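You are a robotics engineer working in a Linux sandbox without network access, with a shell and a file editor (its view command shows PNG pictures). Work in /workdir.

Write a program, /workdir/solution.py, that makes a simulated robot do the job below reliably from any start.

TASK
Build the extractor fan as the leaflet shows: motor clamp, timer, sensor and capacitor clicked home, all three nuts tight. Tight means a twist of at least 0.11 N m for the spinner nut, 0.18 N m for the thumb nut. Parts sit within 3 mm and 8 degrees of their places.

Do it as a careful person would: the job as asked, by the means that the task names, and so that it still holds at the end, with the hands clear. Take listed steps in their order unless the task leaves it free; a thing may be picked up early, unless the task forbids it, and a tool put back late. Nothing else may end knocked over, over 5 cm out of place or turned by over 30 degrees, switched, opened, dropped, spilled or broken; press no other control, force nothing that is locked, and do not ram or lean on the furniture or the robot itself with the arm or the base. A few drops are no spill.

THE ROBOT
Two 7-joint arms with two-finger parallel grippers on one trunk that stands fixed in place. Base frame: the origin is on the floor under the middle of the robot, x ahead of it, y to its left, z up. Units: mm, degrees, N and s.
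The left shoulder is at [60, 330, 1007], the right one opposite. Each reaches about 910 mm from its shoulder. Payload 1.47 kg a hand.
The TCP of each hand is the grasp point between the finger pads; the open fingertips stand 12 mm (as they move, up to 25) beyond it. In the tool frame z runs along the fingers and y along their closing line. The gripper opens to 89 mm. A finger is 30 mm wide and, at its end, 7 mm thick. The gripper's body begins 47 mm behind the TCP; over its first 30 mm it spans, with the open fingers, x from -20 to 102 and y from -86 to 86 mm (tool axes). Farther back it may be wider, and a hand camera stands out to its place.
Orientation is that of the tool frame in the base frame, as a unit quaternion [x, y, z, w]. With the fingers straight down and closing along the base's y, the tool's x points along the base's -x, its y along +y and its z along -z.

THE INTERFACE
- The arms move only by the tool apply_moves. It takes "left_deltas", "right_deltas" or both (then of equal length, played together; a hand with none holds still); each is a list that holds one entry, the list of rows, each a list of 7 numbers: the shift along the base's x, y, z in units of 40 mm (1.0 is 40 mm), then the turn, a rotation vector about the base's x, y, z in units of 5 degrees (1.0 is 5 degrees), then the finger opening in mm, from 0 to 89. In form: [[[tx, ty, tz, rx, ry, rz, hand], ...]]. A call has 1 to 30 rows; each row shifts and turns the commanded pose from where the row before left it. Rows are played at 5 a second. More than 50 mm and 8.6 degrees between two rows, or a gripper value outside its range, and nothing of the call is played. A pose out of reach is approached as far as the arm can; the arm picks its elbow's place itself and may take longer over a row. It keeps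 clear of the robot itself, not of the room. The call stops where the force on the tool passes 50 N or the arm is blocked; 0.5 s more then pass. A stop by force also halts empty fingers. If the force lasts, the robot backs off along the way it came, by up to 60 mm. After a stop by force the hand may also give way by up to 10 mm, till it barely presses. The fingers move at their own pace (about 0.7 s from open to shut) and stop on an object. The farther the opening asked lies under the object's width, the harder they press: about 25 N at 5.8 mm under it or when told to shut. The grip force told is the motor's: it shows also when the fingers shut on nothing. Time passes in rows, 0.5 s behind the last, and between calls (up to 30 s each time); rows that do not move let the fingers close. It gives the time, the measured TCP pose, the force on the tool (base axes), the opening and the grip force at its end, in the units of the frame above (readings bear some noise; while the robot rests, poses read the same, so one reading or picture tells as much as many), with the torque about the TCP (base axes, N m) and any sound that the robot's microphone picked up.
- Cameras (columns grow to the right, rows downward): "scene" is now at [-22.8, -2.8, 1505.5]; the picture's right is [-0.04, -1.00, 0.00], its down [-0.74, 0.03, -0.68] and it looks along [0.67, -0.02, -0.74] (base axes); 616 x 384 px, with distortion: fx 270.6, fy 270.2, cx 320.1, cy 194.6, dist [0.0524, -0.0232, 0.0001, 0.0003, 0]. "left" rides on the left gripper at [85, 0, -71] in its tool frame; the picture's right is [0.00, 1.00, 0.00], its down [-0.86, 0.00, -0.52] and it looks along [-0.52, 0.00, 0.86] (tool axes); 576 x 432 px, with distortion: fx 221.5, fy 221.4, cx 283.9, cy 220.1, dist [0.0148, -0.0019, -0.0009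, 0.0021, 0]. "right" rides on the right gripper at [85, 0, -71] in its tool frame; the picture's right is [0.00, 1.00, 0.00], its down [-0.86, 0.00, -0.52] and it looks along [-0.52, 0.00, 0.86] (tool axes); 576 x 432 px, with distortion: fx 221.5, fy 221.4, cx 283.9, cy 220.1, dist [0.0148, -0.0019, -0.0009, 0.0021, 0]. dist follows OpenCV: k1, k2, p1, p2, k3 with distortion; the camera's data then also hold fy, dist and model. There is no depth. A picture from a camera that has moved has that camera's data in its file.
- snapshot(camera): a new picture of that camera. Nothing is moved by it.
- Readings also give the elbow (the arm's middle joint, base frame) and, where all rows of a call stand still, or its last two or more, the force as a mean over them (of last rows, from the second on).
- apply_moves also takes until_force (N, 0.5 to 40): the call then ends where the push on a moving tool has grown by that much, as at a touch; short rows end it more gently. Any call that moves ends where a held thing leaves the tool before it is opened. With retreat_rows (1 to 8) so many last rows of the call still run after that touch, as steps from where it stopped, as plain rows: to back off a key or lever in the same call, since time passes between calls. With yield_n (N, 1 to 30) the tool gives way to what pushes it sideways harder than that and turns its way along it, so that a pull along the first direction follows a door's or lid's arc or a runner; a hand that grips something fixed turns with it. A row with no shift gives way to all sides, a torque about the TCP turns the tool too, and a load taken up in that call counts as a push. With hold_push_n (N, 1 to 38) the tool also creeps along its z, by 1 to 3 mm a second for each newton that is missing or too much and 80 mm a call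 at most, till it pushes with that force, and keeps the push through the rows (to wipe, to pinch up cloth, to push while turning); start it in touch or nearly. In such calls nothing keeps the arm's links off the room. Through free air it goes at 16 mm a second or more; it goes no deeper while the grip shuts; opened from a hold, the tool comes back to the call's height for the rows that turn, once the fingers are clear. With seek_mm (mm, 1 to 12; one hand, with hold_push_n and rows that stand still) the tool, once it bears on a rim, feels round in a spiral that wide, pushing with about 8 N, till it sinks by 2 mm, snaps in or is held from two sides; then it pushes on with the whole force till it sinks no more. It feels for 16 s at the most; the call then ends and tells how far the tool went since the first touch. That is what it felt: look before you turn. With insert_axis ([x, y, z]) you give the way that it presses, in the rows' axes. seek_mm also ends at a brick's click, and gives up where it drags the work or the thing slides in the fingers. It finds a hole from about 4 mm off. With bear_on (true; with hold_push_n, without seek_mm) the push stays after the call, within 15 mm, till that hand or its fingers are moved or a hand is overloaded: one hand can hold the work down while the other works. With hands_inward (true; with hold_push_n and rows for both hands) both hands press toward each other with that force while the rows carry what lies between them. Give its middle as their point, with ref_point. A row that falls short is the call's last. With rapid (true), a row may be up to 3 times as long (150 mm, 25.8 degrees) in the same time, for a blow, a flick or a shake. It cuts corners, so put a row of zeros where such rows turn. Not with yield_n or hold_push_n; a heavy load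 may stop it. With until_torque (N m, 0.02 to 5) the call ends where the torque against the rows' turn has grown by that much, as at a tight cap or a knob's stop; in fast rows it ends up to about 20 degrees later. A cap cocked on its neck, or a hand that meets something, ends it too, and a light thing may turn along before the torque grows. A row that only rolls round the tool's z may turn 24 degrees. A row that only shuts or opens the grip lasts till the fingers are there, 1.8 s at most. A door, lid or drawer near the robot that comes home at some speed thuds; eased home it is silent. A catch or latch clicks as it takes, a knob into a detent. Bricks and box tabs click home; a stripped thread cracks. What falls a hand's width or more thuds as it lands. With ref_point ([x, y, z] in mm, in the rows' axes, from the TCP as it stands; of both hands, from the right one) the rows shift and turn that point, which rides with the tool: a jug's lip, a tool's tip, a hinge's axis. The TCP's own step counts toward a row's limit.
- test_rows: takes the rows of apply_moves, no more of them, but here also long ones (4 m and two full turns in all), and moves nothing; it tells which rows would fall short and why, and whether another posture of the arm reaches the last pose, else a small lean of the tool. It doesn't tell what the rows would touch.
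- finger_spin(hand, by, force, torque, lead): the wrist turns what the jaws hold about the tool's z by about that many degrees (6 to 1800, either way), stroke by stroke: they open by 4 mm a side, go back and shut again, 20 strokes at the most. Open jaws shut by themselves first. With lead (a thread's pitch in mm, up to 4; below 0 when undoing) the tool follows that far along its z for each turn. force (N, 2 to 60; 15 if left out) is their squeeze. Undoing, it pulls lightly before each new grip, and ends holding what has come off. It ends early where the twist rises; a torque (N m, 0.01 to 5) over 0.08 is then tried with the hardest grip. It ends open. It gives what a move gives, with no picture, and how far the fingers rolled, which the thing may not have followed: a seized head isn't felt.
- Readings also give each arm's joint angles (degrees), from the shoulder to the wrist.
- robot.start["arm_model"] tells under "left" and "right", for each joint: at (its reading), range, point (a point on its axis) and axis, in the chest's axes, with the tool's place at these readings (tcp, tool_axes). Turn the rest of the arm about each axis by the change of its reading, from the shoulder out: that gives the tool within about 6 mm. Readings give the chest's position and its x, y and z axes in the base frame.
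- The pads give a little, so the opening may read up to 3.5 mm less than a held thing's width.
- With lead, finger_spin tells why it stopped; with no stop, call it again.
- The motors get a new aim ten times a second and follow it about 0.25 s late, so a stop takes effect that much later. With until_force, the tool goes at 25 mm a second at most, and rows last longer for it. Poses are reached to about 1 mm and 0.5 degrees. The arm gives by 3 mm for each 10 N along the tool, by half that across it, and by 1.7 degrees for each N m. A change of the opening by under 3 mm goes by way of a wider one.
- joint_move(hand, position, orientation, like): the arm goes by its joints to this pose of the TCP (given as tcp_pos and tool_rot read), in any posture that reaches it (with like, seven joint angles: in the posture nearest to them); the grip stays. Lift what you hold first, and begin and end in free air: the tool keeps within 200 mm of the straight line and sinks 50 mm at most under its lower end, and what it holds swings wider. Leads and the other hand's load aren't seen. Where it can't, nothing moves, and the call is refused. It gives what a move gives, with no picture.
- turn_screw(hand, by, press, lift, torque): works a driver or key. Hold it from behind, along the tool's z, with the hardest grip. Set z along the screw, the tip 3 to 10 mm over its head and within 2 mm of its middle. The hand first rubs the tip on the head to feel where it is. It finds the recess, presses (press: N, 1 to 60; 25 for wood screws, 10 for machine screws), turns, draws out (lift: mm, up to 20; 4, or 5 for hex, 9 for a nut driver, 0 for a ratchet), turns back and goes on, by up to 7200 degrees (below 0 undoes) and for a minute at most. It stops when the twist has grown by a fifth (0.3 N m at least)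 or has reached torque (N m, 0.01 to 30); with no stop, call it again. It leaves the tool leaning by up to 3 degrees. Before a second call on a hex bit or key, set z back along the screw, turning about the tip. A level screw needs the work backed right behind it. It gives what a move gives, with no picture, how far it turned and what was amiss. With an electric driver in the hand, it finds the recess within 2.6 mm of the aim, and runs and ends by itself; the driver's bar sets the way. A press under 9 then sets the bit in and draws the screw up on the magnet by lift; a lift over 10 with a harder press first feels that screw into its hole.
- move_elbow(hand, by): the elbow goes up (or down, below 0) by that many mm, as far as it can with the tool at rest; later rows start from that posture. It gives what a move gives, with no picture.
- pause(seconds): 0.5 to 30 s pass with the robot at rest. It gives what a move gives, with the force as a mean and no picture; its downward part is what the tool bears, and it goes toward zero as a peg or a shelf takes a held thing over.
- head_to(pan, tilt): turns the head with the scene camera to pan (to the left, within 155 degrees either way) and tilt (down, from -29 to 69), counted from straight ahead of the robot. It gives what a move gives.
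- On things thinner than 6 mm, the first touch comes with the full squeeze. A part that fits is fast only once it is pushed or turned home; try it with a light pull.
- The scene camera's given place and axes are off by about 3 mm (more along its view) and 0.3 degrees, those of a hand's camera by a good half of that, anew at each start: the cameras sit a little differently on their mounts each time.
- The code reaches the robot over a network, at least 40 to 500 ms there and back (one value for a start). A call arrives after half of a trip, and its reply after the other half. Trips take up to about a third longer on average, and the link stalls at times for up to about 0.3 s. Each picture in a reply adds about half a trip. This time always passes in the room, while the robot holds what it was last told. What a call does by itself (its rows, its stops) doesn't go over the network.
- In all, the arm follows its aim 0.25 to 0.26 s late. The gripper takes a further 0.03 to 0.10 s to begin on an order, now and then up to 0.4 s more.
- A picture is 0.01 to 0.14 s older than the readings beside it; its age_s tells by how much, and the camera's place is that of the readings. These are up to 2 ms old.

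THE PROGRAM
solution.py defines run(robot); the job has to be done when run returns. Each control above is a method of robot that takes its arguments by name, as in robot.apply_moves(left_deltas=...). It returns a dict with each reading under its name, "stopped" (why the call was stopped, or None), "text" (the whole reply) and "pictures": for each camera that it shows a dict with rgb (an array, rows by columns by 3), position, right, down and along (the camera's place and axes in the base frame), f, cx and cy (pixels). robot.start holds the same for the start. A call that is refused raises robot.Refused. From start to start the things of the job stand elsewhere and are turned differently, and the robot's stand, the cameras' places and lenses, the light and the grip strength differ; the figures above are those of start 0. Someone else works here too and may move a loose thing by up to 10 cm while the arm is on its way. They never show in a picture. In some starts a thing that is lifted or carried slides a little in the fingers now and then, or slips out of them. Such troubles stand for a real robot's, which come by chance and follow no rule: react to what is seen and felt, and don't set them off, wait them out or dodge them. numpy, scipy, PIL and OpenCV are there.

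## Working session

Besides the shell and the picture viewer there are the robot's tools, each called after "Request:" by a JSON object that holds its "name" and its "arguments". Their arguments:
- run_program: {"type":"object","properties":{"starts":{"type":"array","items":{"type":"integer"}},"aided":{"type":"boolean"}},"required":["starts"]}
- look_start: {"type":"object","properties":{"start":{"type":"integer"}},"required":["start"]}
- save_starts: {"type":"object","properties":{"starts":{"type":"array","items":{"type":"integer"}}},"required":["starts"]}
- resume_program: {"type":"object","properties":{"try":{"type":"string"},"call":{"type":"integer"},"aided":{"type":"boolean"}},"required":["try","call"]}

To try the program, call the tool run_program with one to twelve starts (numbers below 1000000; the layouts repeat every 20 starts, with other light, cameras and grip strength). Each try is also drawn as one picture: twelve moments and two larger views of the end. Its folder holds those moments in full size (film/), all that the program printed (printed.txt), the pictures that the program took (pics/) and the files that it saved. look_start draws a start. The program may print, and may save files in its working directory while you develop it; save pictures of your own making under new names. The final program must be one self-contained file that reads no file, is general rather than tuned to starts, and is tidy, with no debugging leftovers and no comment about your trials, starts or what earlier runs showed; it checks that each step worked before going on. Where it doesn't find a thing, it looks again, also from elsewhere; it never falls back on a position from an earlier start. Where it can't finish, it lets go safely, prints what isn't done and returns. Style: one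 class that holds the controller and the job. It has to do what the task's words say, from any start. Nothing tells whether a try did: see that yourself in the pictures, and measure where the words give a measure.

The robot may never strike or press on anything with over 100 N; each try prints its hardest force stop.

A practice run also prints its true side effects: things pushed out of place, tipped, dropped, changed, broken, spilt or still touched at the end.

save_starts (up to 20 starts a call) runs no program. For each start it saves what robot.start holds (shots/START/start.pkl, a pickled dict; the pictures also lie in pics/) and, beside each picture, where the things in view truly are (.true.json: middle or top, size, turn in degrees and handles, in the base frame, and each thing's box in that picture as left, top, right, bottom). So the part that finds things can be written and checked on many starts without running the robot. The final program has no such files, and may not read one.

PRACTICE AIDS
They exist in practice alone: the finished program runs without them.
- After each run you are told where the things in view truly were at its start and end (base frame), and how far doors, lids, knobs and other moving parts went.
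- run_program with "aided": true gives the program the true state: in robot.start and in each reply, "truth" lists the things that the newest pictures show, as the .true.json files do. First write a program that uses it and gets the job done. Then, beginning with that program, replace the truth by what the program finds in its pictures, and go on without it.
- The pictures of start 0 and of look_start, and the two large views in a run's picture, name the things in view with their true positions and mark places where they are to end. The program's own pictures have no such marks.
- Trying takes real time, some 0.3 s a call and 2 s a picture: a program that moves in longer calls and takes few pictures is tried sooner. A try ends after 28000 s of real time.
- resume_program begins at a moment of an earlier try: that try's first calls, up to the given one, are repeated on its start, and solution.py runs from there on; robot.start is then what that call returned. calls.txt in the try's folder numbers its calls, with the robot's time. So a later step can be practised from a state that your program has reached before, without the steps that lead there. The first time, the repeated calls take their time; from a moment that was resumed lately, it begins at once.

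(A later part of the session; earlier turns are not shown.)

```bash
cd /workdir/dev; sed -n 1,330p src/4_builder.py
```

```text
# ---------------------------------------------------------------- the controller and the job

TABLE_HEIGHT, TRAVEL_HEIGHT = 740, 120
PARKED = {"left": tool_pose((330, 480, 1020), 90), "right": tool_pose((330, -480, 1020), -90)}
LOOKOUTS = [(("left", 595, 260), ("right", 595, -330)), (("left", 500, 80), ("right", 520, -520)),
            (("left", 600, 450), ("right", 620, -130))]
SEAT_LEANS, TABLE_LEANS = (0, 8, 16), (0, 8, 16, 24, 32, 40, 48)
FEELING = [(0, 0), (0, 0), (1, 0), (-1, 0), (0, 1), (0, -1), (2, 0), (-2, 0),
           (1.3, 1.3), (-1.3, -1.3), (1.3, -1.3), (-1.3, 1.3), (3, 0), (-3, 0)]

# One move of a thing: by which hand, held how (the tool in the thing's frame), and to which pose.
Plan = namedtuple("Plan", "name hand pinch grasp goal")


class FanBuilder:
    """Drives the robot and builds the fan. A step that goes wrong raises RuntimeError."""

    def __init__(self, robot):
        self.robot, self.readings = robot, robot.start
        self.opening = dict.fromkeys(SHOULDERS, 89)
        self.bias = {hand: (np.zeros(3), np.eye(3)) for hand in SHOULDERS}
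        self.mount = {}          # each hand's camera in its tool frame
        self.away = set(SHOULDERS)  # the hands that are not parked
        self.table = None        # the cells of the map that lie on the table
        self.loose = {}          # the poses of what stands on the table
        self.fitted = {}         # the poses in the housing of what sits in it
        self.held = None         # the plan of what is in a hand
        self.in_hand = None      # its pose in the tool frame
        self.done = []

    # ------------------------------------------------------------ moving

    def reading(self, hand):
        frame = pose(self.readings[hand + "_tcp_pos"])
        frame[:3, :3] = Rotation.from_quat(self.readings[hand + "_tool_rot"]).as_matrix()
        return frame

    def tool(self, hand):
        """The tool's pose in the frame in which its camera measures."""
        frame, (shift, turn) = self.reading(hand), self.bias[hand]
        frame[:3, 3] += shift
        frame[:3, :3] = turn @ frame[:3, :3]
        return frame

    def play(self, hand, poses, **options):
        """Leads the tool through the poses, and tells whether a touch stopped it."""
        poses = [self.tool(hand), *poses]
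        rows = [[*map(float, (b[:3, 3] - a[:3, 3]) / 40), *map(float, turn_between(a, b) / 5), self.opening[hand]]
                for a, b in zip(poses, poses[1:])]
        for first in range(0, len(rows), 30):
            self.readings = self.robot.apply_moves(**{hand + "_deltas": [rows[first:first + 30]]}, **options)
            if self.in_hand is not None and self.readings[hand + "_opening"] < self.held.pinch.width * 0.85 - 2:
                name, self.held, self.in_hand = self.held.name, None, None
                raise RuntimeError(f"the {name} slipped out of the fingers")
            if any("out of reach" in key for key in self.readings):
                raise RuntimeError(f"the {hand} arm fell short")
            if self.readings["stopped"]:
                if "until_force" not in options:
                    raise RuntimeError(f"the {hand} arm was stopped: {self.readings['stopped']}")
                return True
        return False

    def line(self, hand, start, goal, step):
        """Poses from start to goal, turning the way round that the last joint allows."""
        yaws = [bearing(hand, end[:3, 3]) + roll(hand, end) for end in (start, goal)]
        joint = self.readings[hand + "_joint angles"][6] * (1 if hand == "left" else -1)
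        if norm(turn_between(start, self.tool(hand))) < 5:
            yaws[0] += 360 * round((180 + joint - roll(hand, start)) / 360)
        if norm(turn_between(start, goal)) < 5:
            yaws[1] = yaws[0] + wrapped(yaws[1] - yaws[0])
        leans = [pose(yaw=-heading(end)) @ end for end in (start, goal)]
        shift, lean = goal[:3, 3] - start[:3, 3], turn_between(*leans)
        count = int(max(norm(shift) / step, (abs(yaws[1] - yaws[0]) + norm(lean)) / 8)) + 1
        leans[0][:3, 3] = 0
        return [pose(start[:3, 3] + share * shift, yaws[0] + share * (yaws[1] - yaws[0]))
                @ pose(turn=share * lean) @ leans[0] for share in np.arange(1, count + 1) / count]

    def bulk(self):
        """Points on the working hand's load, in the tool frame."""
        if self.in_hand is None:
            return np.zeros((0, 3))
        return np.vstack([contour(prism, np.zeros(3), 15)[:, :3]
                          for prism in placed(KINDS[self.held.name].prisms, self.in_hand)])

    def route(self, hand, start, goal, step=40):
        """A line, drawn towards the shoulder wherever it is out of reach or near the leaflet."""
        points, poses = np.vstack([hand_surface(self.opening[hand]), self.bulk()]), [start]
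        leaflet = self.prisms(LEAFLET) if LEAFLET in self.loose else []
        for tool in self.line(hand, start, goal, step):
            back = pose(yaw=bearing(hand, tool[:3, 3]))[:3, 0] * -4
            for _ in range(50):
                if stretch(hand, tool) < FULL_STRETCH and all(
                        distances(prism, carried(tool, points)).min() > 8 for prism in leaflet):
                    break
                tool = pose(back) @ tool
            jump = tool[:3, 3] - poses[-1][:3, 3]
            count = int(norm(jump) / (1.15 * step)) + 1
            poses += [pose(-jump * left / count) @ tool for left in reversed(range(count))]
        return poses[1:]

    def move(self, hand, goal, step=40, **options):
        poses = self.route(hand, self.tool(hand), goal, step)
        return self.play(hand, poses + poses[-1:], **options)

    def above(self, hand, tool):
        """The pose straight over this one in which the hand and its load pass over everything."""
        lowest = carried(tool, np.vstack([hand_surface(0), self.bulk()]))[:, 2].min()
        return raised(tool, max(0, TABLE_HEIGHT + TRAVEL_HEIGHT - lowest))

    def rise(self, hand):
        tool = self.tool(hand)
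        top = self.above(hand, tool)
        if top[2, 3] > tool[2, 3] + 5:
            self.move(hand, top, 25)

    def travel(self, hand, goal):
        """Takes a hand to the place over a goal, once the other hand is out of the way."""
        for other in self.away - {hand}:
            self.park(other)
        self.away.add(hand)
        self.rise(hand)
        if self.in_hand is None:
            self.opening[hand] = 89
        self.move(hand, self.above(hand, goal))

    def park(self, hand):
        self.rise(hand)
        self.move(hand, PARKED[hand])
        self.away.discard(hand)

    def settle(self, hand, goal, point, tolerance=0.3):
        """Works off the arm's slack, till the frame `point` in the tool lies at the goal."""
        for attempt in range(6):
            tool = self.tool(hand)
            now = tool @ point
            shift, turn = goal[:3, 3] - now[:3, 3], turn_between(now, goal)
            if attempt > 2 or norm(turn) < 0.6:
                turn[:] = 0
            if norm(shift[:2]) < tolerance and abs(shift[2]) < 1.5 and not turn.any():
                return
            gain = 1 if norm(shift) > 3 else 0.8
            aim = pose(now[:3, 3] + gain * shift, turn=gain * turn) @ pose(-now[:3, 3]) @ tool
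            self.play(hand, self.line(hand, tool, aim, 15) + [aim])

    def lower(self, hand, depth, force, step=3):
        """Goes straight down, and tells whether a touch stopped the hand."""
        tool = self.tool(hand)
        return self.play(hand, self.line(hand, tool, raised(tool, -depth), step), until_force=force)

    def grip(self, hand, opening):
        self.opening[hand] = min(89, round(opening))
        self.play(hand, [self.tool(hand)] * 2)
        return self.readings[hand + "_opening"]

    # ------------------------------------------------------------ seeing

    def prisms(self, name):
        """The prisms of a thing on the table; the housing comes with what sits in it."""
        return placed(self.model(name), self.loose[name])

    def model(self, name):
        inner = self.fitted.items() if name == HOUSING else ()
        return KINDS[name].prisms + [prism for part, seat in inner for prism in placed(PARTS[part].prisms, seat)]

    def load(self):
        if self.in_hand is None:
            return []
        return placed(KINDS[self.held.name].prisms, self.tool(self.held.hand) @ self.in_hand)

    def surroundings(self, position, reach, without=None):
        """The prisms of the things on the table near a position."""
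        return [prism for name, frame in self.loose.items()
                if name != without and norm(frame[:2, 3] - position[:2]) < reach + KINDS[name].radius
                for prism in self.prisms(name)]

    def look(self, hand):
        """A view from a hand's camera; the first one also finds that camera's true place."""
        picture = self.robot.snapshot(camera=hand)["pictures"][hand]
        tool, reading = camera_pose(picture) @ inv(CAMERA_MOUNT), self.reading(hand)
        self.bias[hand] = tool[:3, 3] - reading[:3, 3], tool[:3, :3] @ reading[:3, :3].T
        opening = self.readings[hand + "_opening"]
        if hand not in self.mount:
            def edges(_, motion):
                lines = pad_edges(opening).reshape(-1, 3, 3) @ tool[:3, :3].T
                lines[:, 0] = carried(motion, lines[:, 0] + tool[:3, 3])
                return lines.reshape(-1, 9), np.full((len(lines), 3), 50.0)

            motion, agreement = align([make_view(picture, tool @ CAMERA_MOUNT, [])], edges, tool,
                                      (3, 3, 3, 0, 0, 0), (8, 6, 3, 2, 1.5, 1.5))
            if agreement > 0.6:
                self.mount[hand] = inv(motion @ tool) @ tool @ CAMERA_MOUNT
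        return make_view(picture, tool @ self.mount.get(hand, CAMERA_MOUNT), [(tool, finger_blocks(opening))])

    def measure(self, views, prisms, guess, spread, others, frame=None, radii=(5, 3, 2, 1.5)):
        """The pose near the guess at which prisms fit the views' edges, and the share that fits."""
        motion, agreement = align(views, lambda view, moved: visible_edges(view, placed(prisms, moved @ guess), others),
                                  guess if frame is None else frame, spread, radii)
        return motion @ guess, agreement

    def refine(self, name, views, shift=4):
        """Measures a thing on the table anew, and tells whether it is about where it was."""
        kind, guess = KINDS[name], self.loose[name]
        others = self.surroundings(guess[:3, 3], kind.radius + 60, name) + self.load()
        if name == HOUSING:
            others += self.prisms(name)[len(kind.prisms):]
        spread = (shift, shift, 0, 0, 0, 0 if kind.period == ROUND else 60 * shift / kind.radius)
        found, agreement = self.measure(views, kind.prisms, guess, spread, others)
        if agreement > 0.4:
            self.loose[name] = found
        return agreement > 0.4

    def review(self, views, focus=None):
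        """Checks that the things in sight are where they were, and seeks those that are not."""
        for view in views:
            lay_on_table(view, TABLE_HEIGHT)
        if self.table is None:
            self.table = table_outline(views)
        free = [view.seen & self.table for view in views]

        def strike_out(prisms):
            for view, usable in zip(views, free):
                usable &= ~covered(prisms, view, TABLE_HEIGHT)

        if self.load():
            strike_out(self.load())
        names = [name for name in sorted(KINDS, key=lambda name: -KINDS[name].radius)
                 if name not in self.fitted and not (self.in_hand is not None and name == self.held.name)]
        for name in [name for name in names if name in self.loose]:
            if max(share_seen(self.prisms(name), *pair, TABLE_HEIGHT) for pair in zip(views, free)) > 0.6:
                score, found = best_match(self.model(name), [self.loose[name]], views, free, TABLE_HEIGHT, 4)
                if name == focus != HOUSING and score > 0.4:
                    score, found = detect(self.model(name), KINDS[name], views, free, TABLE_HEIGHT, [found[:3, 3]])
                if score < 0.55:
                    del self.loose[name]
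                    continue
                if name == focus:
                    self.loose[name] = found
            strike_out(self.prisms(name))
        for name in [name for name in names if name not in self.loose]:
            kind = KINDS[name]
            places = likely_places(kind, views, free, TABLE_HEIGHT, 2 if kind.radius > 100 else 3 if kind.radius > 40 else 7)
            score, found = detect(self.model(name), kind, views, free, TABLE_HEIGHT, places)
            if score > 0.6:
                self.loose[name] = found
                self.refine(name, views[-2:])
                strike_out(self.prisms(name))

    def survey(self, wanted):
        """Looks over the table, from more and more places, till the wanted things are found."""
        for hand in SHOULDERS:
            if hand in self.away:
                self.park(hand)
        self.readings = self.robot.head_to(pan=0, tilt=47)
        picture = self.robot.snapshot(camera="scene")["pictures"]["scene"]
        views = [make_view(picture, camera_pose(picture),
                           [(self.tool(hand), finger_blocks(89) + BODY_BLOCKS) for hand in SHOULDERS])]
        for lookouts in LOOKOUTS:
            for hand, x, y in lookouts:
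                self.travel(hand, tool_pose((x, y, TABLE_HEIGHT + 330), 180, 25))
                views.append(self.look(hand))
            self.review(views[:1] + views[-2:])
            if all(name in self.loose for name in wanted):
                return
        raise RuntimeError("not found: " + ", ".join(name for name in wanted if name not in self.loose))

    # ------------------------------------------------------------ planning

    def strain(self, hand, tool, opening, obstacles):
        """How awkward a pose of the tool is; endless if it is out of reach or meets something."""
        reach, turn = stretch(hand, raised(tool, 35)), abs(roll(hand, tool) - 180)
        if not 230 < reach < FULL_STRETCH - 3 or turn > 145:
            return np.inf
        points = carried(tool, hand_surface(min(89, round(opening))))
        cost = max(0, reach - 600) / 40 + turn / 360
        for prism, (low, high) in obstacles:
            near = points[((points > low) & (points < high)).all(1)]
            if len(near):
                gap = distances(prism, near).min() - (10 if high[2] > TABLE_HEIGHT + 200 else 0)
                cost += np.inf if gap < 2 else max(0, 12 - gap) ** 2 / 100
        return cost

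    def obstacles(self, position, without=None):
        return [(prism, (corners(prism).min(0) - 25, corners(prism).max(0) + 25))
                for prism in self.surroundings(position, 300, without)]

    def plan(self, name, start, goal, period, leans):
        """The easiest way to take a thing from start to goal, or to the goal turned by periods."""
        here, there = (self.obstacles(end[:3, 3], name) + [
            (prism, (corners(prism).min(0) - 25, corners(prism).max(0) + 25))
            for prism in placed(self.model(name), end) if name == HOUSING] for end in (start, goal))
        least, best = np.inf, None
        for lean, hand, pinch in product(leans, SHOULDERS, KINDS[name].pinches):
            if lean / 16 >= least:
                break
            grasps = {way: grasp_pose(pinch, way, lean) for way in pinch.directions}
            taking = {way: self.strain(hand, start @ grasp, pinch.width + 18, here) for way, grasp in grasps.items()}
            if min(taking.values()) >= least:
                continue
            giving = {way: self.strain(hand, goal @ grasp, pinch.width + 10, there) for way, grasp in grasps.items()}
            for first, last in product(grasps, grasps):
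                cost = lean / 16 + taking[first] + giving[last]
                if (last - first) % period == 0 and cost < least:
                    least, best = cost, Plan(name, hand, pinch, grasps[first], goal @ pose(yaw=last - first))
        return best

    def seat(self, name):
        return self.loose[HOUSING] @ pose(PARTS[name].seat)

    def plan_to_seat(self, name, start):
        return self.plan(name, start, self.seat(name), PARTS[name].period, SEAT_LEANS)

    def free_spots(self, name, start, keep_clear=()):
        """Empty places on the table for a part, the handiest for both its next moves first."""
        radius = PARTS[name].radius
        margin = cv2.distanceTransform(np.pad(self.table, 1).astype(np.uint8), cv2.DIST_L2, 3)[1:-1, 1:-1] * CELL
        spots = map_points(TABLE_HEIGHT)[::8, ::8][margin[::8, ::8] > radius + 35]
        things = [prism for other in self.loose if other != name for prism in self.prisms(other)]
        gap = np.min([distances(prism, spots + (0, 0, 3)) for prism in things + list(keep_clear)], 0) - radius
        cost = np.maximum(0, 60 - gap) / 20 + norm(spots - start[:3, 3], axis=1) / 400
        for end in (start, self.seat(name)):
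            shoulder = min(SHOULDERS.values(), key=lambda shoulder: norm(shoulder - end[:3, 3]))
            cost += np.maximum(0, norm((spots - shoulder)[:, :2], axis=1) - 650) / 40
        cost[gap < 12] = np.inf
        while np.isfinite(cost.min()):
            spot = spots[cost.argmin()]
            cost[norm(spots - spot, axis=1) < 45] = np.inf
            yield pose(spot)

    def plan_relay(self, name, keep_clear=(), onward=True):
        """A move to an empty place, from which the part can go on to its seat."""
```

```bash
cd /workdir/dev; sed -n 330,800p src/4_builder.py
```

```text
        """A move to an empty place, from which the part can go on to its seat."""
        start = self.loose[name]
        for _, spot in zip(range(12), self.free_spots(name, start, keep_clear)):
            plan = self.plan(name, start, spot, ROUND, TABLE_LEANS)
            if plan and (not onward or self.plan_to_seat(name, plan.goal)):
                return plan
        return None

    def in_reach(self, housing):
        """Whether a hand can stand upright over every seat that is still to be worked on."""
        tools = [housing @ tool_pose(np.add(kind.seat, (0, 0, kind.pinches[0].height + 60)), 0)
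                 for name, kind in PARTS.items() if name not in self.done]
        return all(min(stretch(hand, tool) for hand in SHOULDERS) < FULL_STRETCH - 8 for tool in tools)

    def in_the_way(self, sweep):
        return [name for name, frame in self.loose.items() if name in PARTS and min(
            distances(prism, raised(frame, 3)[None, :3, 3])[0] for prism in sweep) < PARTS[name].radius + 8]

    def plan_slide(self):
        """The shortest slide that brings the housing within reach, and the floor that it sweeps."""
        start, least, best = self.loose[HOUSING], np.inf, None
        floor = [Prism(WHITE, box(216, 148), 0, 12)]
        for shift in sorted(product(range(-160, 161, 8), repeat=2), key=norm):
            if norm(shift) >= least:
                break
            goal = pose((*shift, 0)) @ start
            if self.in_reach(pose((*np.multiply(shift, 1 - 6 / max(6, norm(shift))), 0)) @ start) and self.in_reach(goal):
                sweep = [prism for share in np.linspace(0, 1, 5)
                         for prism in placed(floor, pose((*np.multiply(shift, share), 0)) @ start)]
                cost = norm(shift) + 50 * len(self.in_the_way(sweep))
                if cost < least:
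                    least, best = cost, (goal, sweep)
        if best is None:
            raise RuntimeError("the housing cannot be brought within reach")
        return best

    # ------------------------------------------------------------ handling

    def take(self, plan):
        """Closes the fingers on a thing on the table, and measures how it sits in them."""
        name, hand, kind = plan.name, plan.hand, KINDS[plan.name]
        before = self.loose[name]
        self.travel(hand, before @ plan.grasp)
        view = self.look(hand)
        self.review([view], name)
        if name not in self.loose or norm(self.loose[name][:2, 3] - before[:2, 3]) > 20 or not self.refine(name, [view]):
            raise RuntimeError(f"the {name} is not where it was")
        turn = wrapped(heading(self.loose[name]) - heading(before), kind.period) * (kind.period != ROUND)
        self.loose[name] = pose(self.loose[name][:3, 3], heading(before) + turn)
        goal = self.loose[name] @ plan.grasp
        if np.isinf(self.strain(hand, goal, plan.pinch.width + 14, self.obstacles(goal[:3, 3], name))):
            raise RuntimeError(f"the {name} has to be taken another way")
        self.opening[hand] = min(89, round(plan.pinch.width + 18))
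        clear = max(corners(prism)[:, 2].max() for prism in kind.prisms) - plan.pinch.height + 12
        self.move(hand, raised(goal, clear), 25)
        self.settle(hand, raised(goal, clear), np.eye(4), 1)
        self.lower(hand, self.tool(hand)[2, 3] - goal[2, 3], 5, 5)
        if self.tool(hand)[2, 3] > goal[2, 3] + 3:
            raise RuntimeError(f"the fingers met something over the {name}")
        self.settle(hand, goal, np.eye(4), 1)
        if abs(self.grip(hand, 0) - plan.pinch.width) > 3:
            self.grip(hand, plan.pinch.width + 18)
            raise RuntimeError(f"the fingers did not close on the {name}")
        view, tool = self.look(hand), self.tool(hand)
        guess, frame = self.loose.pop(name), upright(tool, TABLE_HEIGHT)
        centred = upright(tool @ inv(plan.grasp), TABLE_HEIGHT)
        guess = pose(frame[:3, 1] * (frame[:3, 1] @ (centred - guess)[:3, 3])) @ guess
        if len(plan.pinch.directions) < len(ANY):
            guess = pose(guess[:3, 3], heading(centred))
        spin = 3 if len(plan.pinch.directions) == len(ANY) and kind.period != ROUND else 0
        found, _ = self.measure([view], kind.prisms, guess, (1.5, 0.15, 0, 0, 0, spin),
                                self.surroundings(guess[:3, 3], 100), pose(guess[:3, 3], heading(tool)), (3, 2, 1.5))
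        self.held, self.in_hand = plan, inv(tool) @ found

    def check_hold(self, view):
        """Measures the load in the fingers again, in case it has slid."""
        tool, kind = self.tool(self.held.hand), KINDS[self.held.name]
        others = self.surroundings(tool[:3, 3], 200)
        found, agreement = self.measure([view], kind.prisms, tool @ self.in_hand, (2, 0, 2, 0, 3, 0), others, tool)
        return found, agreement

    def let_go(self, hand):
        """Opens the fingers a little, and tells the pose that the load had."""
        plan, frame = self.held, self.tool(hand) @ self.in_hand
        self.held = self.in_hand = None
        self.grip(hand, plan.pinch.width + 10)
        return frame

    def set_down(self, goal):
        """Stands the load on an empty place of the table."""
        name, hand = self.held.name, self.held.hand
        self.travel(hand, goal @ inv(self.in_hand))
        view = self.look(hand)
        self.review([view])
        self.check_hold(view)
        if min(distances(prism, raised(goal, 3)[None, :3, 3])[0]
               for prism in self.surroundings(goal[:3, 3], 1000)) < PARTS[name].radius + 5:
            raise RuntimeError(f"the place for the {name} is no longer empty")
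        self.move(hand, raised(goal, 25) @ inv(self.in_hand), 25)
        if not self.lower(hand, 32, 3):
            raise RuntimeError(f"the {name} did not meet the table")
        self.loose[name] = upright(self.let_go(hand), TABLE_HEIGHT)
        self.rise(hand)

    def relay(self, plan):
        self.take(plan)
        self.set_down(plan.goal)

    def bring_housing_near(self):
        """Slides the housing by a post till its seats are within reach."""
        goal, sweep = self.plan_slide()
        for name in self.in_the_way(sweep):
            plan = self.plan_relay(name, sweep, False)
            if plan is None:
                raise RuntimeError(f"the {name} cannot be moved out of the housing's way")
            self.relay(plan)
        plan = self.plan(HOUSING, self.loose[HOUSING], goal, 360, TABLE_LEANS)
        if plan is None:
            raise RuntimeError("the housing cannot be taken hold of")
        self.take(plan)
        tool = self.tool(plan.hand)
        shift = (goal - tool @ self.in_hand)[:2, 3]
        self.play(plan.hand, self.line(plan.hand, tool, pose((*shift, 0)) @ tool, 4), until_force=15)
        self.loose[HOUSING] = upright(self.let_go(plan.hand), TABLE_HEIGHT)
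        self.rise(plan.hand)
        self.sight_housing(plan.hand)

    def sight_housing(self, hand):
        """Measures the housing from where the hand is, and gives the view."""
        view = self.look(hand)
        self.review([view], HOUSING)
        if HOUSING not in self.loose or not self.refine(HOUSING, [view]):
            raise RuntimeError("the housing is not where it was")
        return view

    def insert(self, plan):
        """Lowers the load into its seat, feeling round if it lands on the rim, and lets it go."""
        name, hand, kind = plan.name, plan.hand, PARTS[plan.name]
        seat = pose(kind.seat, kind.period * round(heading(inv(self.loose[HOUSING]) @ plan.goal) / kind.period))

        def goal(height):
            return raised(self.loose[HOUSING] @ seat, height)

        def height():
            return (self.tool(hand) @ self.in_hand - goal(0))[2, 3]

        self.travel(hand, goal(0) @ inv(self.in_hand))
        self.check_hold(self.sight_housing(hand))
        if np.isinf(self.strain(hand, goal(0) @ inv(self.in_hand), plan.pinch.width + 6, self.obstacles(goal(0)[:3, 3]))):
            raise RuntimeError(f"the {name} has to be put in another way")
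        self.move(hand, self.above(hand, goal(0) @ inv(self.in_hand)))
        self.move(hand, goal(kind.entry + 6) @ inv(self.in_hand), 5, until_force=4)
        for x, y in FEELING:
            view = self.look(hand)
            self.refine(HOUSING, [view], 2)
            self.check_hold(view)
            offset = pose(pose(yaw=heading(self.tool(hand)))[:3, :3] @ (x, y, 0))
            self.settle(hand, offset @ goal(max(kind.entry + 2.5, height() - 4)), self.in_hand)
            touched = self.lower(hand, height() - kind.thread + 3, 3.5, 2)
            if height() < kind.thread + min(4, (kind.entry - kind.thread) * 0.6):
                break
            self.move(hand, raised(self.tool(hand), max(5, kind.entry + 5 - height())), 5)
        else:
            raise RuntimeError(f"the {name} does not go into its seat")
        if kind.clicks:
            self.click(hand)
        elif not touched:
            self.lower(hand, 6, 3.5, 2)
        self.fitted[name] = inv(self.loose[HOUSING]) @ self.let_go(hand)

    def click(self, hand):
        for force in (6, 10, 16, 24):
            if "snap" in str(self.readings.get("heard")):
                return
            self.lower(hand, 10, force, 1.5)
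        raise RuntimeError("no click was heard")

    def screw(self, name):
        """Turns a nut down its thread till it is tight."""
        kind, best = PARTS[name], (np.inf, None, None)
        obstacles = self.obstacles(self.seat(name)[:3, 3])
        for hand in SHOULDERS:
            grasp = grasp_pose(kind.pinches[0], bearing(hand, self.seat(name)[:3, 3]) + 180 - heading(self.seat(name)), 0)
            best = min(best, (stretch(hand, self.seat(name) @ grasp), hand, grasp), key=lambda option: option[0])
        _, hand, grasp = best

        def goal(height):
            return raised(self.seat(name), height) @ grasp

        self.travel(hand, goal(0))
        self.sight_housing(hand)
        height = self.fitted[name][2, 3] - kind.seat[2]
        self.opening[hand] = round(kind.pinches[0].width + 14)
        self.move(hand, goal(height + 22), 15)
        self.refine(HOUSING, [self.look(hand)], 2)
        self.settle(hand, goal(height + 22), np.eye(4), 0.6)
        self.lower(hand, self.tool(hand)[2, 3] - goal(height)[2, 3], 5, 5)
        for _ in range(6):
            self.settle(hand, goal(height), np.eye(4), 0.4)
            self.readings = self.robot.finger_spin(hand=hand, by=1000, force=15, torque=kind.torque, lead=1.0)
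            height = max(0, self.tool(hand)[2, 3] - goal(0)[2, 3])
            self.fitted[name] = pose(np.add(kind.seat, (0, 0, height)))
            if self.readings["stopped"]:
                break
        if "torque asked for" not in str(self.readings["stopped"]) or height > 2.5:
            raise RuntimeError(f"the {name} did not come tight")
        self.fitted[name] = pose(kind.seat)

    def confirm(self, name, hand):
        """Looks from above whether a part sits in its seat."""
        self.rise(hand)
        self.grip(hand, 89)
        view, kind = self.sight_housing(hand), PARTS[name]
        guess = self.loose[HOUSING] @ self.fitted.pop(name)
        found, agreement = self.measure([view], kind.prisms, guess, (1, 1, 0.5, 0, 0, 3 * (kind.period != ROUND)),
                                        self.surroundings(guess[:3, 3], 100))
        self.fitted[name] = inv(self.loose[HOUSING]) @ guess
        return inv(self.loose[HOUSING]) @ found, agreement

    # ------------------------------------------------------------ the job

    def fit(self, name):
        """Does one step of the leaflet."""
        wanted = [LEAFLET, HOUSING] + [name] * (name not in self.fitted)
        if any(thing not in self.loose for thing in wanted):
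            self.survey(wanted)
        if not self.in_reach(self.loose[HOUSING]):
            self.bring_housing_near()
        if name not in self.fitted:
            plan = self.plan_to_seat(name, self.loose[name])
            if plan is None:
                plan = self.plan_relay(name)
                if plan is None:
                    raise RuntimeError(f"no way was found to take the {name} to its seat")
                self.relay(plan)
                plan = self.plan_to_seat(name, self.loose[name])
                if plan is None:
                    raise RuntimeError(f"the {name} has to be moved once more")
            self.take(plan)
            self.insert(plan)
            self.confirm(name, plan.hand)
        if PARTS[name].torque:
            self.screw(name)

    def recover(self):
        """Frees the hands after a mishap: a load is stood on an empty place."""
        if self.in_hand is not None:
            name, hand = self.held.name, self.held.hand
            if name == HOUSING:
                self.loose[name] = upright(self.let_go(hand), TABLE_HEIGHT)
            else:
                self.rise(hand)
                start = upright(self.tool(hand) @ self.in_hand, TABLE_HEIGHT)
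                for spot in self.free_spots(name, start):
                    goal = spot @ pose(yaw=heading(start))
                    if np.isfinite(self.strain(hand, goal @ inv(self.in_hand), self.held.pinch.width + 10, self.obstacles(goal[:3, 3]))):
                        self.set_down(goal)
                        break
        for hand in self.away:
            self.rise(hand)

    def build(self):
        try:
            self.survey([LEAFLET, HOUSING])
            for name in PARTS:
                for attempt in range(6):
                    try:
                        self.recover()
                        self.fit(name)
                        self.done.append(name)
                        break
                    except (RuntimeError, self.robot.Refused) as mishap:
                        print(f"{name}: {mishap}")
                else:
                    break
            self.recover()
            for hand in list(self.away):
                self.park(hand)
        except (RuntimeError, self.robot.Refused) as mishap:
            print(mishap)
        left = [name for name in PARTS if name not in self.done]
        print("Not done: " + ", ".join(left) if left else "The fan is built.")


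def run(robot):
    FanBuilder(robot).build()
```

```bash
cd /workdir; ls runs; ls runs/011_start41 | head -80 | tr '\n' ' '; echo; ls runs/011_start42 | tr '\n' ' '; cat dev/mont.py; ls start0/pics
```

```text
002_start1
003_start2
004_start2
005_start2
006_start2
007_start2
008_start2
009_start2
010_start20
010_start21
010_start23
010_start24
010_start25
010_start28
010_start30
010_start31
010_start33
010_start35
010_start37
010_start39
011_start41
011_start42
calls.txt film film.png log.txt pics printed.txt solution.py v006.pkl v009.pkl v011.pkl v015.pkl v019.pkl v021.pkl v026.pkl v029.pkl v032.pkl v043.pkl v045.pkl v050.pkl v053.pkl v056.pkl v067.pkl v069.pkl v075.pkl v078.pkl v081.pkl v090.pkl v099.pkl v108.pkl v117.pkl v126.pkl v135.pkl v144.pkl v153.pkl v162.pkl v171.pkl v176.pkl v185.pkl v194.pkl v205.pkl v211.pkl v215.pkl v218.pkl v221.pkl v228.pkl v237.pkl v242.pkl v246.pkl v255.pkl v260.pkl v269.pkl v278.pkl v282.pkl v290.pkl v299.pkl v303.pkl v312.pkl v323.pkl v329.pkl v334.pkl v337.pkl v340.pkl v344.pkl v351.pkl v360.pkl v369.pkl v378.pkl v384.pkl v393.pkl v402.pkl v411.pkl v416.pkl v425.pkl v434.pkl v443.pkl v449.pkl v455.pkl v459.pkl v462.pkl v465.pkl 
calls.txt film film.png log.txt pics printed.txt solution.py v006.pkl v009.pkl v012.pkl v016.pkl v022.pkl v025.pkl v028.pkl v032.pkl v035.pkl v038.pkl v047.pkl v056.pkl v064.pkl v068.pkl v077.pkl v081.pkl v088.pkl v097.pkl v103.pkl v113.pkl v116.pkl v120.pkl v123.pkl v126.pkl v137.pkl v139.pkl v143.pkl v146.pkl v149.pkl v154.pkl v158.pkl v162.pkl v171.pkl v175.pkl v182.pkl v191.pkl v195.pkl v202.pkl v211.pkl v220.pkl v226.pkl v231.pkl v242.pkl v248.pkl v252.pkl v255.pkl v258.pkl v262.pkl v266.pkl v270.pkl v278.pkl v282.pkl v291.pkl v300.pkl v307.pkl v316.pkl v325.pkl v334.pkl v343.pkl v352.pkl v363.pkl v369.pkl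 v374.pkl v377.pkl v380.pkl v389.pkl v394.pkl v402.pkl v410.pkl v419.pkl v424.pkl v429.pkl v434.pkl v443.pkl v448.pkl v455.pkl v464.pkl v473.pkl v479.pkl v485.pkl v490.pkl v493.pkl v496.pkl v505.pkl v514.pkl v518.pkl v522.pkl v531.pkl v540.pkl v545.pkl v550.pkl v556.pkl v560.pkl v565.pkl v574.pkl v583.pkl v590.pkl v596.pkl v600.pkl v603.pkl v606.pkl v613.pkl v618.pkl v627.pkl v636.pkl v640.pkl v649.pkl v653.pkl v658.pkl v662.pkl v671.pkl v680.pkl v684.pkl v688.pkl v695.pkl v701.pkl v706.pkl v709.pkl v712.pkl v720.pkl v727.pkl v731.pkl v740.pkl v747.pkl v756.pkl v763.pkl v768.pkl v777.pkl v781.pkl v790.pkl v799.pkl v808.pkl v814.pkl import sys,pickle,numpy as np,cv2
from PIL import Image
def ld(f):
    if f.endswith('.pkl'):
        d=pickle.load(open(f,'rb')); return d['pic']['rgb']
    return np.array(Image.open(f).convert('RGB'))
def mont(files,out,cols=2,crop=None,scale=1,gamma=1,rot=False):
    ims=[]
    for f in files:
        im=ld(f) if isinstance(f,str) else f
        if crop: im=im[crop[1]:crop[3],crop[0]:crop[2]]
        if rot: im=im[::-1,::-1]
        if scale!=1: im=cv2.resize(np.ascontiguousarray(im),None,fx=scale,fy=scale,interpolation=cv2.INTER_CUBIC if scale>1 else cv2.INTER_AREA)
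        if gamma!=1: im=(255*(im/255.)**gamma).astype(np.uint8)
        im=np.ascontiguousarray(im)
        if isinstance(f,str): cv2.putText(im,f.split('/')[-1][:-4],(3,14),0,.45,(255,255,0),1)
        ims.append(im)
    H=max(i.shape[0] for i in ims); W=max(i.shape[1] for i in ims)
    ims=[np.pad(i,((0,H-i.shape[0]),(0,W-i.shape[1]),(0,0))) for i in ims]
    while len(ims)%cols: ims.append(np.zeros_like(ims[0]))
    Image.fromarray(np.vstack([np.hstack(ims[i:i+cols]) for i in range(0,len(ims),cols)])).save(out)
000_left.json
000_left.png
000_right.json
000_right.png
000_scene.json
000_scene.png
```

```bash
cd /workdir; grep -v '^ *\.[0-9]' runs/011_start41/log.txt | cut -c1-170 | head -120
```

```text
>survey [leaflet fan housing]
 look v6 left bias [-0.68, -1.98, 0.22] mount [-2.33, 0.46, 4.62]
 look v9 right bias [1.24, -0.04, -1.31] mount [0.65, -0.39, -0.32]
 measure leaflet [2.74, -0.86, 0.0] [0.0, 0.0, 0.63] 0.92
 measure fan housing [-1.35, 1.21, 0.0] [0.0, 0.0, -0.03] 0.63
 measure grille [1.17, 0.74, 0.0] [0.0, 0.0, 0.61] 0.76
 measure duct ring [4.21, 0.1, 0.0] [0.0, 0.0, 0.0] 0.51
 measure impeller [-0.33, -0.03, 0.0] [0.0, 0.0, 0.6] 0.87
 measure motor clamp [-0.33, -0.66, 0.0] [0.0, 0.0, 0.94] 0.93
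 measure motor [0.22, -1.64, 0.0] [0.0, 0.0, 3.15] 0.57
 measure timer [1.57, -1.93, 0.0] [0.0, 0.0, 5.51] 0.82
 measure sensor [0.71, 0.78, 0.0] [0.0, 0.0, 2.31] 0.88
 measure spinner nut [0.23, -1.56, 0.0] [0.0, 0.0, 0.0] 0.91
 measure first thumb nut [-0.4, 0.0, 0.0] [0.0, 0.0, 0.0] 0.64
 measure second thumb nut [-1.95, -0.28, 0.0] [0.0, 0.0, 0.0] 0.79
 measure capacitor [-2.79, 0.02, 0.0] [0.0, 0.0, 0.0] 0.70
 CHANGE fan housing None <653.7 -153.7 740.0 y-3.8 t0.0>
 CHANGE leaflet None <940.4 -155.3 740.0 y11.9 t0.0>
 CHANGE motor None <487.4 -101.6 740.0 y-8.1 t0.0>
 CHANGE motor clamp None <631.8 57.3 740.0 y-49.7 t0.0>
 CHANGE timer None <445.6 -486.6 740.0 y-84.5 t0.0>
 CHANGE sensor None <562.2 -636.5 740.0 y61.4 t0.0>
 CHANGE capacitor None <462.2 -355.0 740.0 y-0.0 t0.0>
 CHANGE impeller None <502.2 12.4 740.0 y19.3 t0.0>
 CHANGE spinner nut None <442.7 113.4 740.0 y-0.0 t0.0>
 CHANGE duct ring None <554.2 192.6 740.0 y-0.0 t0.0>
 CHANGE grille None <691.4 -427.6 740.0 y-36.9 t0.0>
 CHANGE first thumb nut None <524.6 -342.5 740.0 y-0.0 t0.0>
 CHANGE second thumb nut None <498.0 -607.8 740.0 y-0.0 t0.0>
>fit motor
 >bring_housing_near
  >take Plan(fan housing right w14 g<-84.9 -50.9 73.0 y-165.0 t0.0> -> <645.7 -153.7 740.0 y-3.8 t0.0>)
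   look v11 right bias [1.29, -0.57, -1.04]
   measure fan housing [-0.67, 0.99, 0.0] [0.0, 0.0, 0.34] 0.82
   settled [-0.48, -0.62, -0.49] [-0.09, -0.2, -0.08]
   settled [-0.28, -0.32, -0.89] [-0.09, -0.2, -0.08]
   look v15 right bias [1.33, 0.07, -1.47]
   measure fan housing [-0.03, 0.52, 0.0] [0.0, 0.0, -0.32] 0.63
   look v19 right bias [1.13, 0.07, -1.56]
   measure fan housing [0.12, -0.37, 0.0] [0.0, 0.0, -0.37] 0.80
 >take Plan(motor right w40 g<0.0 -0.0 36.4 y180.0 t0.0> -> <613.3 -150.8 746.0 y-4.2 t0.0>)
  look v21 right bias [1.74, -0.76, -1.5]
  measure motor [0.92, 1.67, 0.0] [0.0, 0.0, -8.39] 0.47
  settled [-0.35, -0.66, 0.09] [-0.12, -0.02, -0.03]
  settled [0.25, -0.16, -0.41] [-0.01, -0.03, -0.03]
  look v26 right bias [1.5, 0.05, -1.42]
  measure motor [-0.53, 0.05, 0.0] [0.0, 0.0, 0.0] 0.52
 >insert Plan(motor right w40 g<0.0 -0.0 36.4 y180.0 t0.0> -> <613.3 -150.8 746.0 y-4.2 t0.0>)
   look v29 right bias [1.41, -0.22, -1.1]
   measure fan housing [0.52, 0.18, 0.0] [0.0, 0.0, -0.02] 0.84
   measure motor [-0.9, 0.0, 0.21] [-0.0, -2.09, 0.0] 0.56
  look v32 right bias [1.57, -0.49, -1.31]
  measure fan housing [-0.14, -0.67, 0.0] [0.0, 0.0, -0.04] 0.80
   measure motor [-0.83, 0.0, 0.91] [-0.0, -0.83, -0.0] 0.47
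  settled [0.79, -0.57, -0.11] [-0.32, 0.16, -0.04]
  LOW motor <-0.6 0.0 0.1 y0.2 t0.4> True
 >confirm motor right
   look v43 right bias [1.37, -0.09, -1.51]
   measure fan housing [-1.1, 0.53, 0.0] [0.0, 0.0, -0.13] 0.81
  measure motor [-0.51, -0.3, 0.17] [-0.0, 0.0, -1.46] 0.27
  TRUTH [[fan housing [645.00 -154.00 787.00] -4.00 0 [740.00 834.00]] [fan motor [611.00 -151.00 776.00] -94.00 0 [746.00 806.00]]]
 <confirm [<-35.1 -0.3 6.3 y-1.3 t0.4> 0.27]
>fit motor clamp
 >take Plan(motor clamp right w54.5 g<0.0 0.0 29.9 y-90.0 t0.0> -> <612.6 -150.6 746.0 y-94.4 t0.0>)
  look v45 right bias [1.26, 0.09, -1.51]
  TRUTH differs motor clamp [631.00 57.00 753.00] 130.00 0
  measure motor clamp [-1.03, -4.65, 0.0] [0.0, 0.0, 3.8] 0.71
  settled [0.08, -0.5, -0.51] [0.1, 0.21, 0.11]
  settled [0.08, 0.2, 0.59] [0.04, 0.06, 0.11]
  look v50 right bias [1.11, 0.01, -1.15]
  measure motor clamp [0.05, 0.02, 0.0] [0.0, 0.0, 0.0] 0.85
 >insert Plan(motor clamp right w54.5 g<0.0 0.0 29.9 y-90.0 t0.0> -> <612.6 -150.6 746.0 y-94.4 t0.0>)
   look v53 right bias [1.05, -0.15, -1.55]
   measure fan housing [-0.11, -0.15, 0.0] [0.0, 0.0, 0.02] 0.85
   measure motor clamp [-0.97, -0.0, 1.2] [-0.0, -0.69, 0.0] 0.76
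  look v56 right bias [1.16, 0.18, -1.76]
  measure fan housing [0.22, -0.19, 0.0] [0.0, 0.0, -0.03] 0.76
   measure motor clamp [-1.84, -0.0, 2.0] [0.0, -2.29, 0.0] 0.91
  settled [-0.05, -0.41, 0.1] [0.26, 0.04, -0.13]
  LOW motor clamp <0.4 0.2 -0.3 y-89.9 t0.1> True
  >click right
 >confirm motor clamp right
   look v67 right bias [1.45, -0.32, -1.25]
   measure fan housing [0.02, 0.24, 0.0] [0.0, 0.0, 0.02] 0.83
  measure motor clamp [0.18, -0.39, -0.11] [0.0, 0.0, 0.05] 0.69
  TRUTH [[fan housing [645.00 -154.00 787.00] -4.00 0 [740.00 834.00]] [motor clamp [611.00 -151.00 759.00] 86.00 0 [746.00 772.00]]]
 <confirm [<-33.9 -0.0 5.6 y-89.8 t0.1> 0.69]
>fit timer
 >take Plan(timer right w26 g<-2.3 0.0 45.7 y180.0 t8.0> -> <723.9 -113.1 746.0 y-4.4 t0.0>)
  look v69 right bias [1.01, -0.01, -1.24]
  measure timer [-0.61, -1.7, 0.0] [0.0, 0.0, 3.89] 0.95
  settled [-0.83, 0.5, -0.26] [-0.07, 0.22, 0.15]
  settled [-0.13, 0.3, -0.06] [-0.07, 0.22, 0.15]
  look v75 right bias [1.41, -0.16, -1.16]
  measure timer [-0.31, -0.08, 0.0] [0.0, 0.0, -0.0] 0.98
 >insert Plan(timer right w26 g<-2.3 0.0 45.7 y180.0 t8.0> -> <723.9 -113.1 746.0 y-4.4 t0.0>)
   look v78 right bias [1.6, -0.08, -1.03]
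   measure fan housing [-0.69, 0.1, 0.0] [0.0, 0.0, 0.06] 0.73
   measure timer [-1.23, 0.0, 1.12] [-0.0, -1.43, 0.0] 0.96
  look v81 right bias [1.45, -0.13, -1.6]
  measure fan housing [0.61, -0.52, 0.0] [0.0, 0.0, 0.08] 0.75
   measure timer [2.4, -0.0, -0.8] [0.0, 2.22, -0.0] 0.51
  settled [-0.28, 0.44, 0.05] [-0.06, -0.2, 0.27]
  LOW timer <1.0 -0.2 6.1 y-0.3 t0.1> True
  look v90 right bias [1.43, -0.23, -1.73]
  measure fan housing [-0.22, -0.13, 0.0] [0.0, 0.0, 0.07] 0.77
   measure timer [2.56, -0.0, -0.93] [0.0, 2.08, -0.0] 0.52
  settled [0.05, -0.65, 0.18] [-0.01, -0.17, 0.35]
  LOW timer <0.7 0.0 6.9 y-0.4 t0.1> True
  look v99 right bias [1.35, -0.05, -1.45]
  measure fan housing [-0.27, 0.41, 0.0] [0.0, 0.0, -0.03] 0.73
   measure timer [1.39, 0.0, -0.36] [-0.0, 1.1, 0.0] 0.56
  settled [0.1, -0.56, 0.1] [0.0, -0.16, 0.33]
  LOW timer <0.6 0.5 7.1 y-0.5 t0.3> True
  look v108 right bias [1.43, 0.06, -1.32]
  measure fan housing [-0.09, 0.52, 0.0] [0.0, 0.0, 0.27] 0.75
   measure timer [2.6, -0.0, -0.95] [0.0, 2.21, 0.0] 0.52
  settled [-0.68, -0.03, -0.35] [0.06, 0.15, -0.29]
  LOW timer <1.5 -0.8 10.1 y0.3 t0.2> True
  look v117 right bias [1.38, -0.2, -1.35]
```

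```bash
cd /workdir; python3 dev/lv.py 011_start41 f 29 32 43 56 78 81
```

```text
(no output)
```

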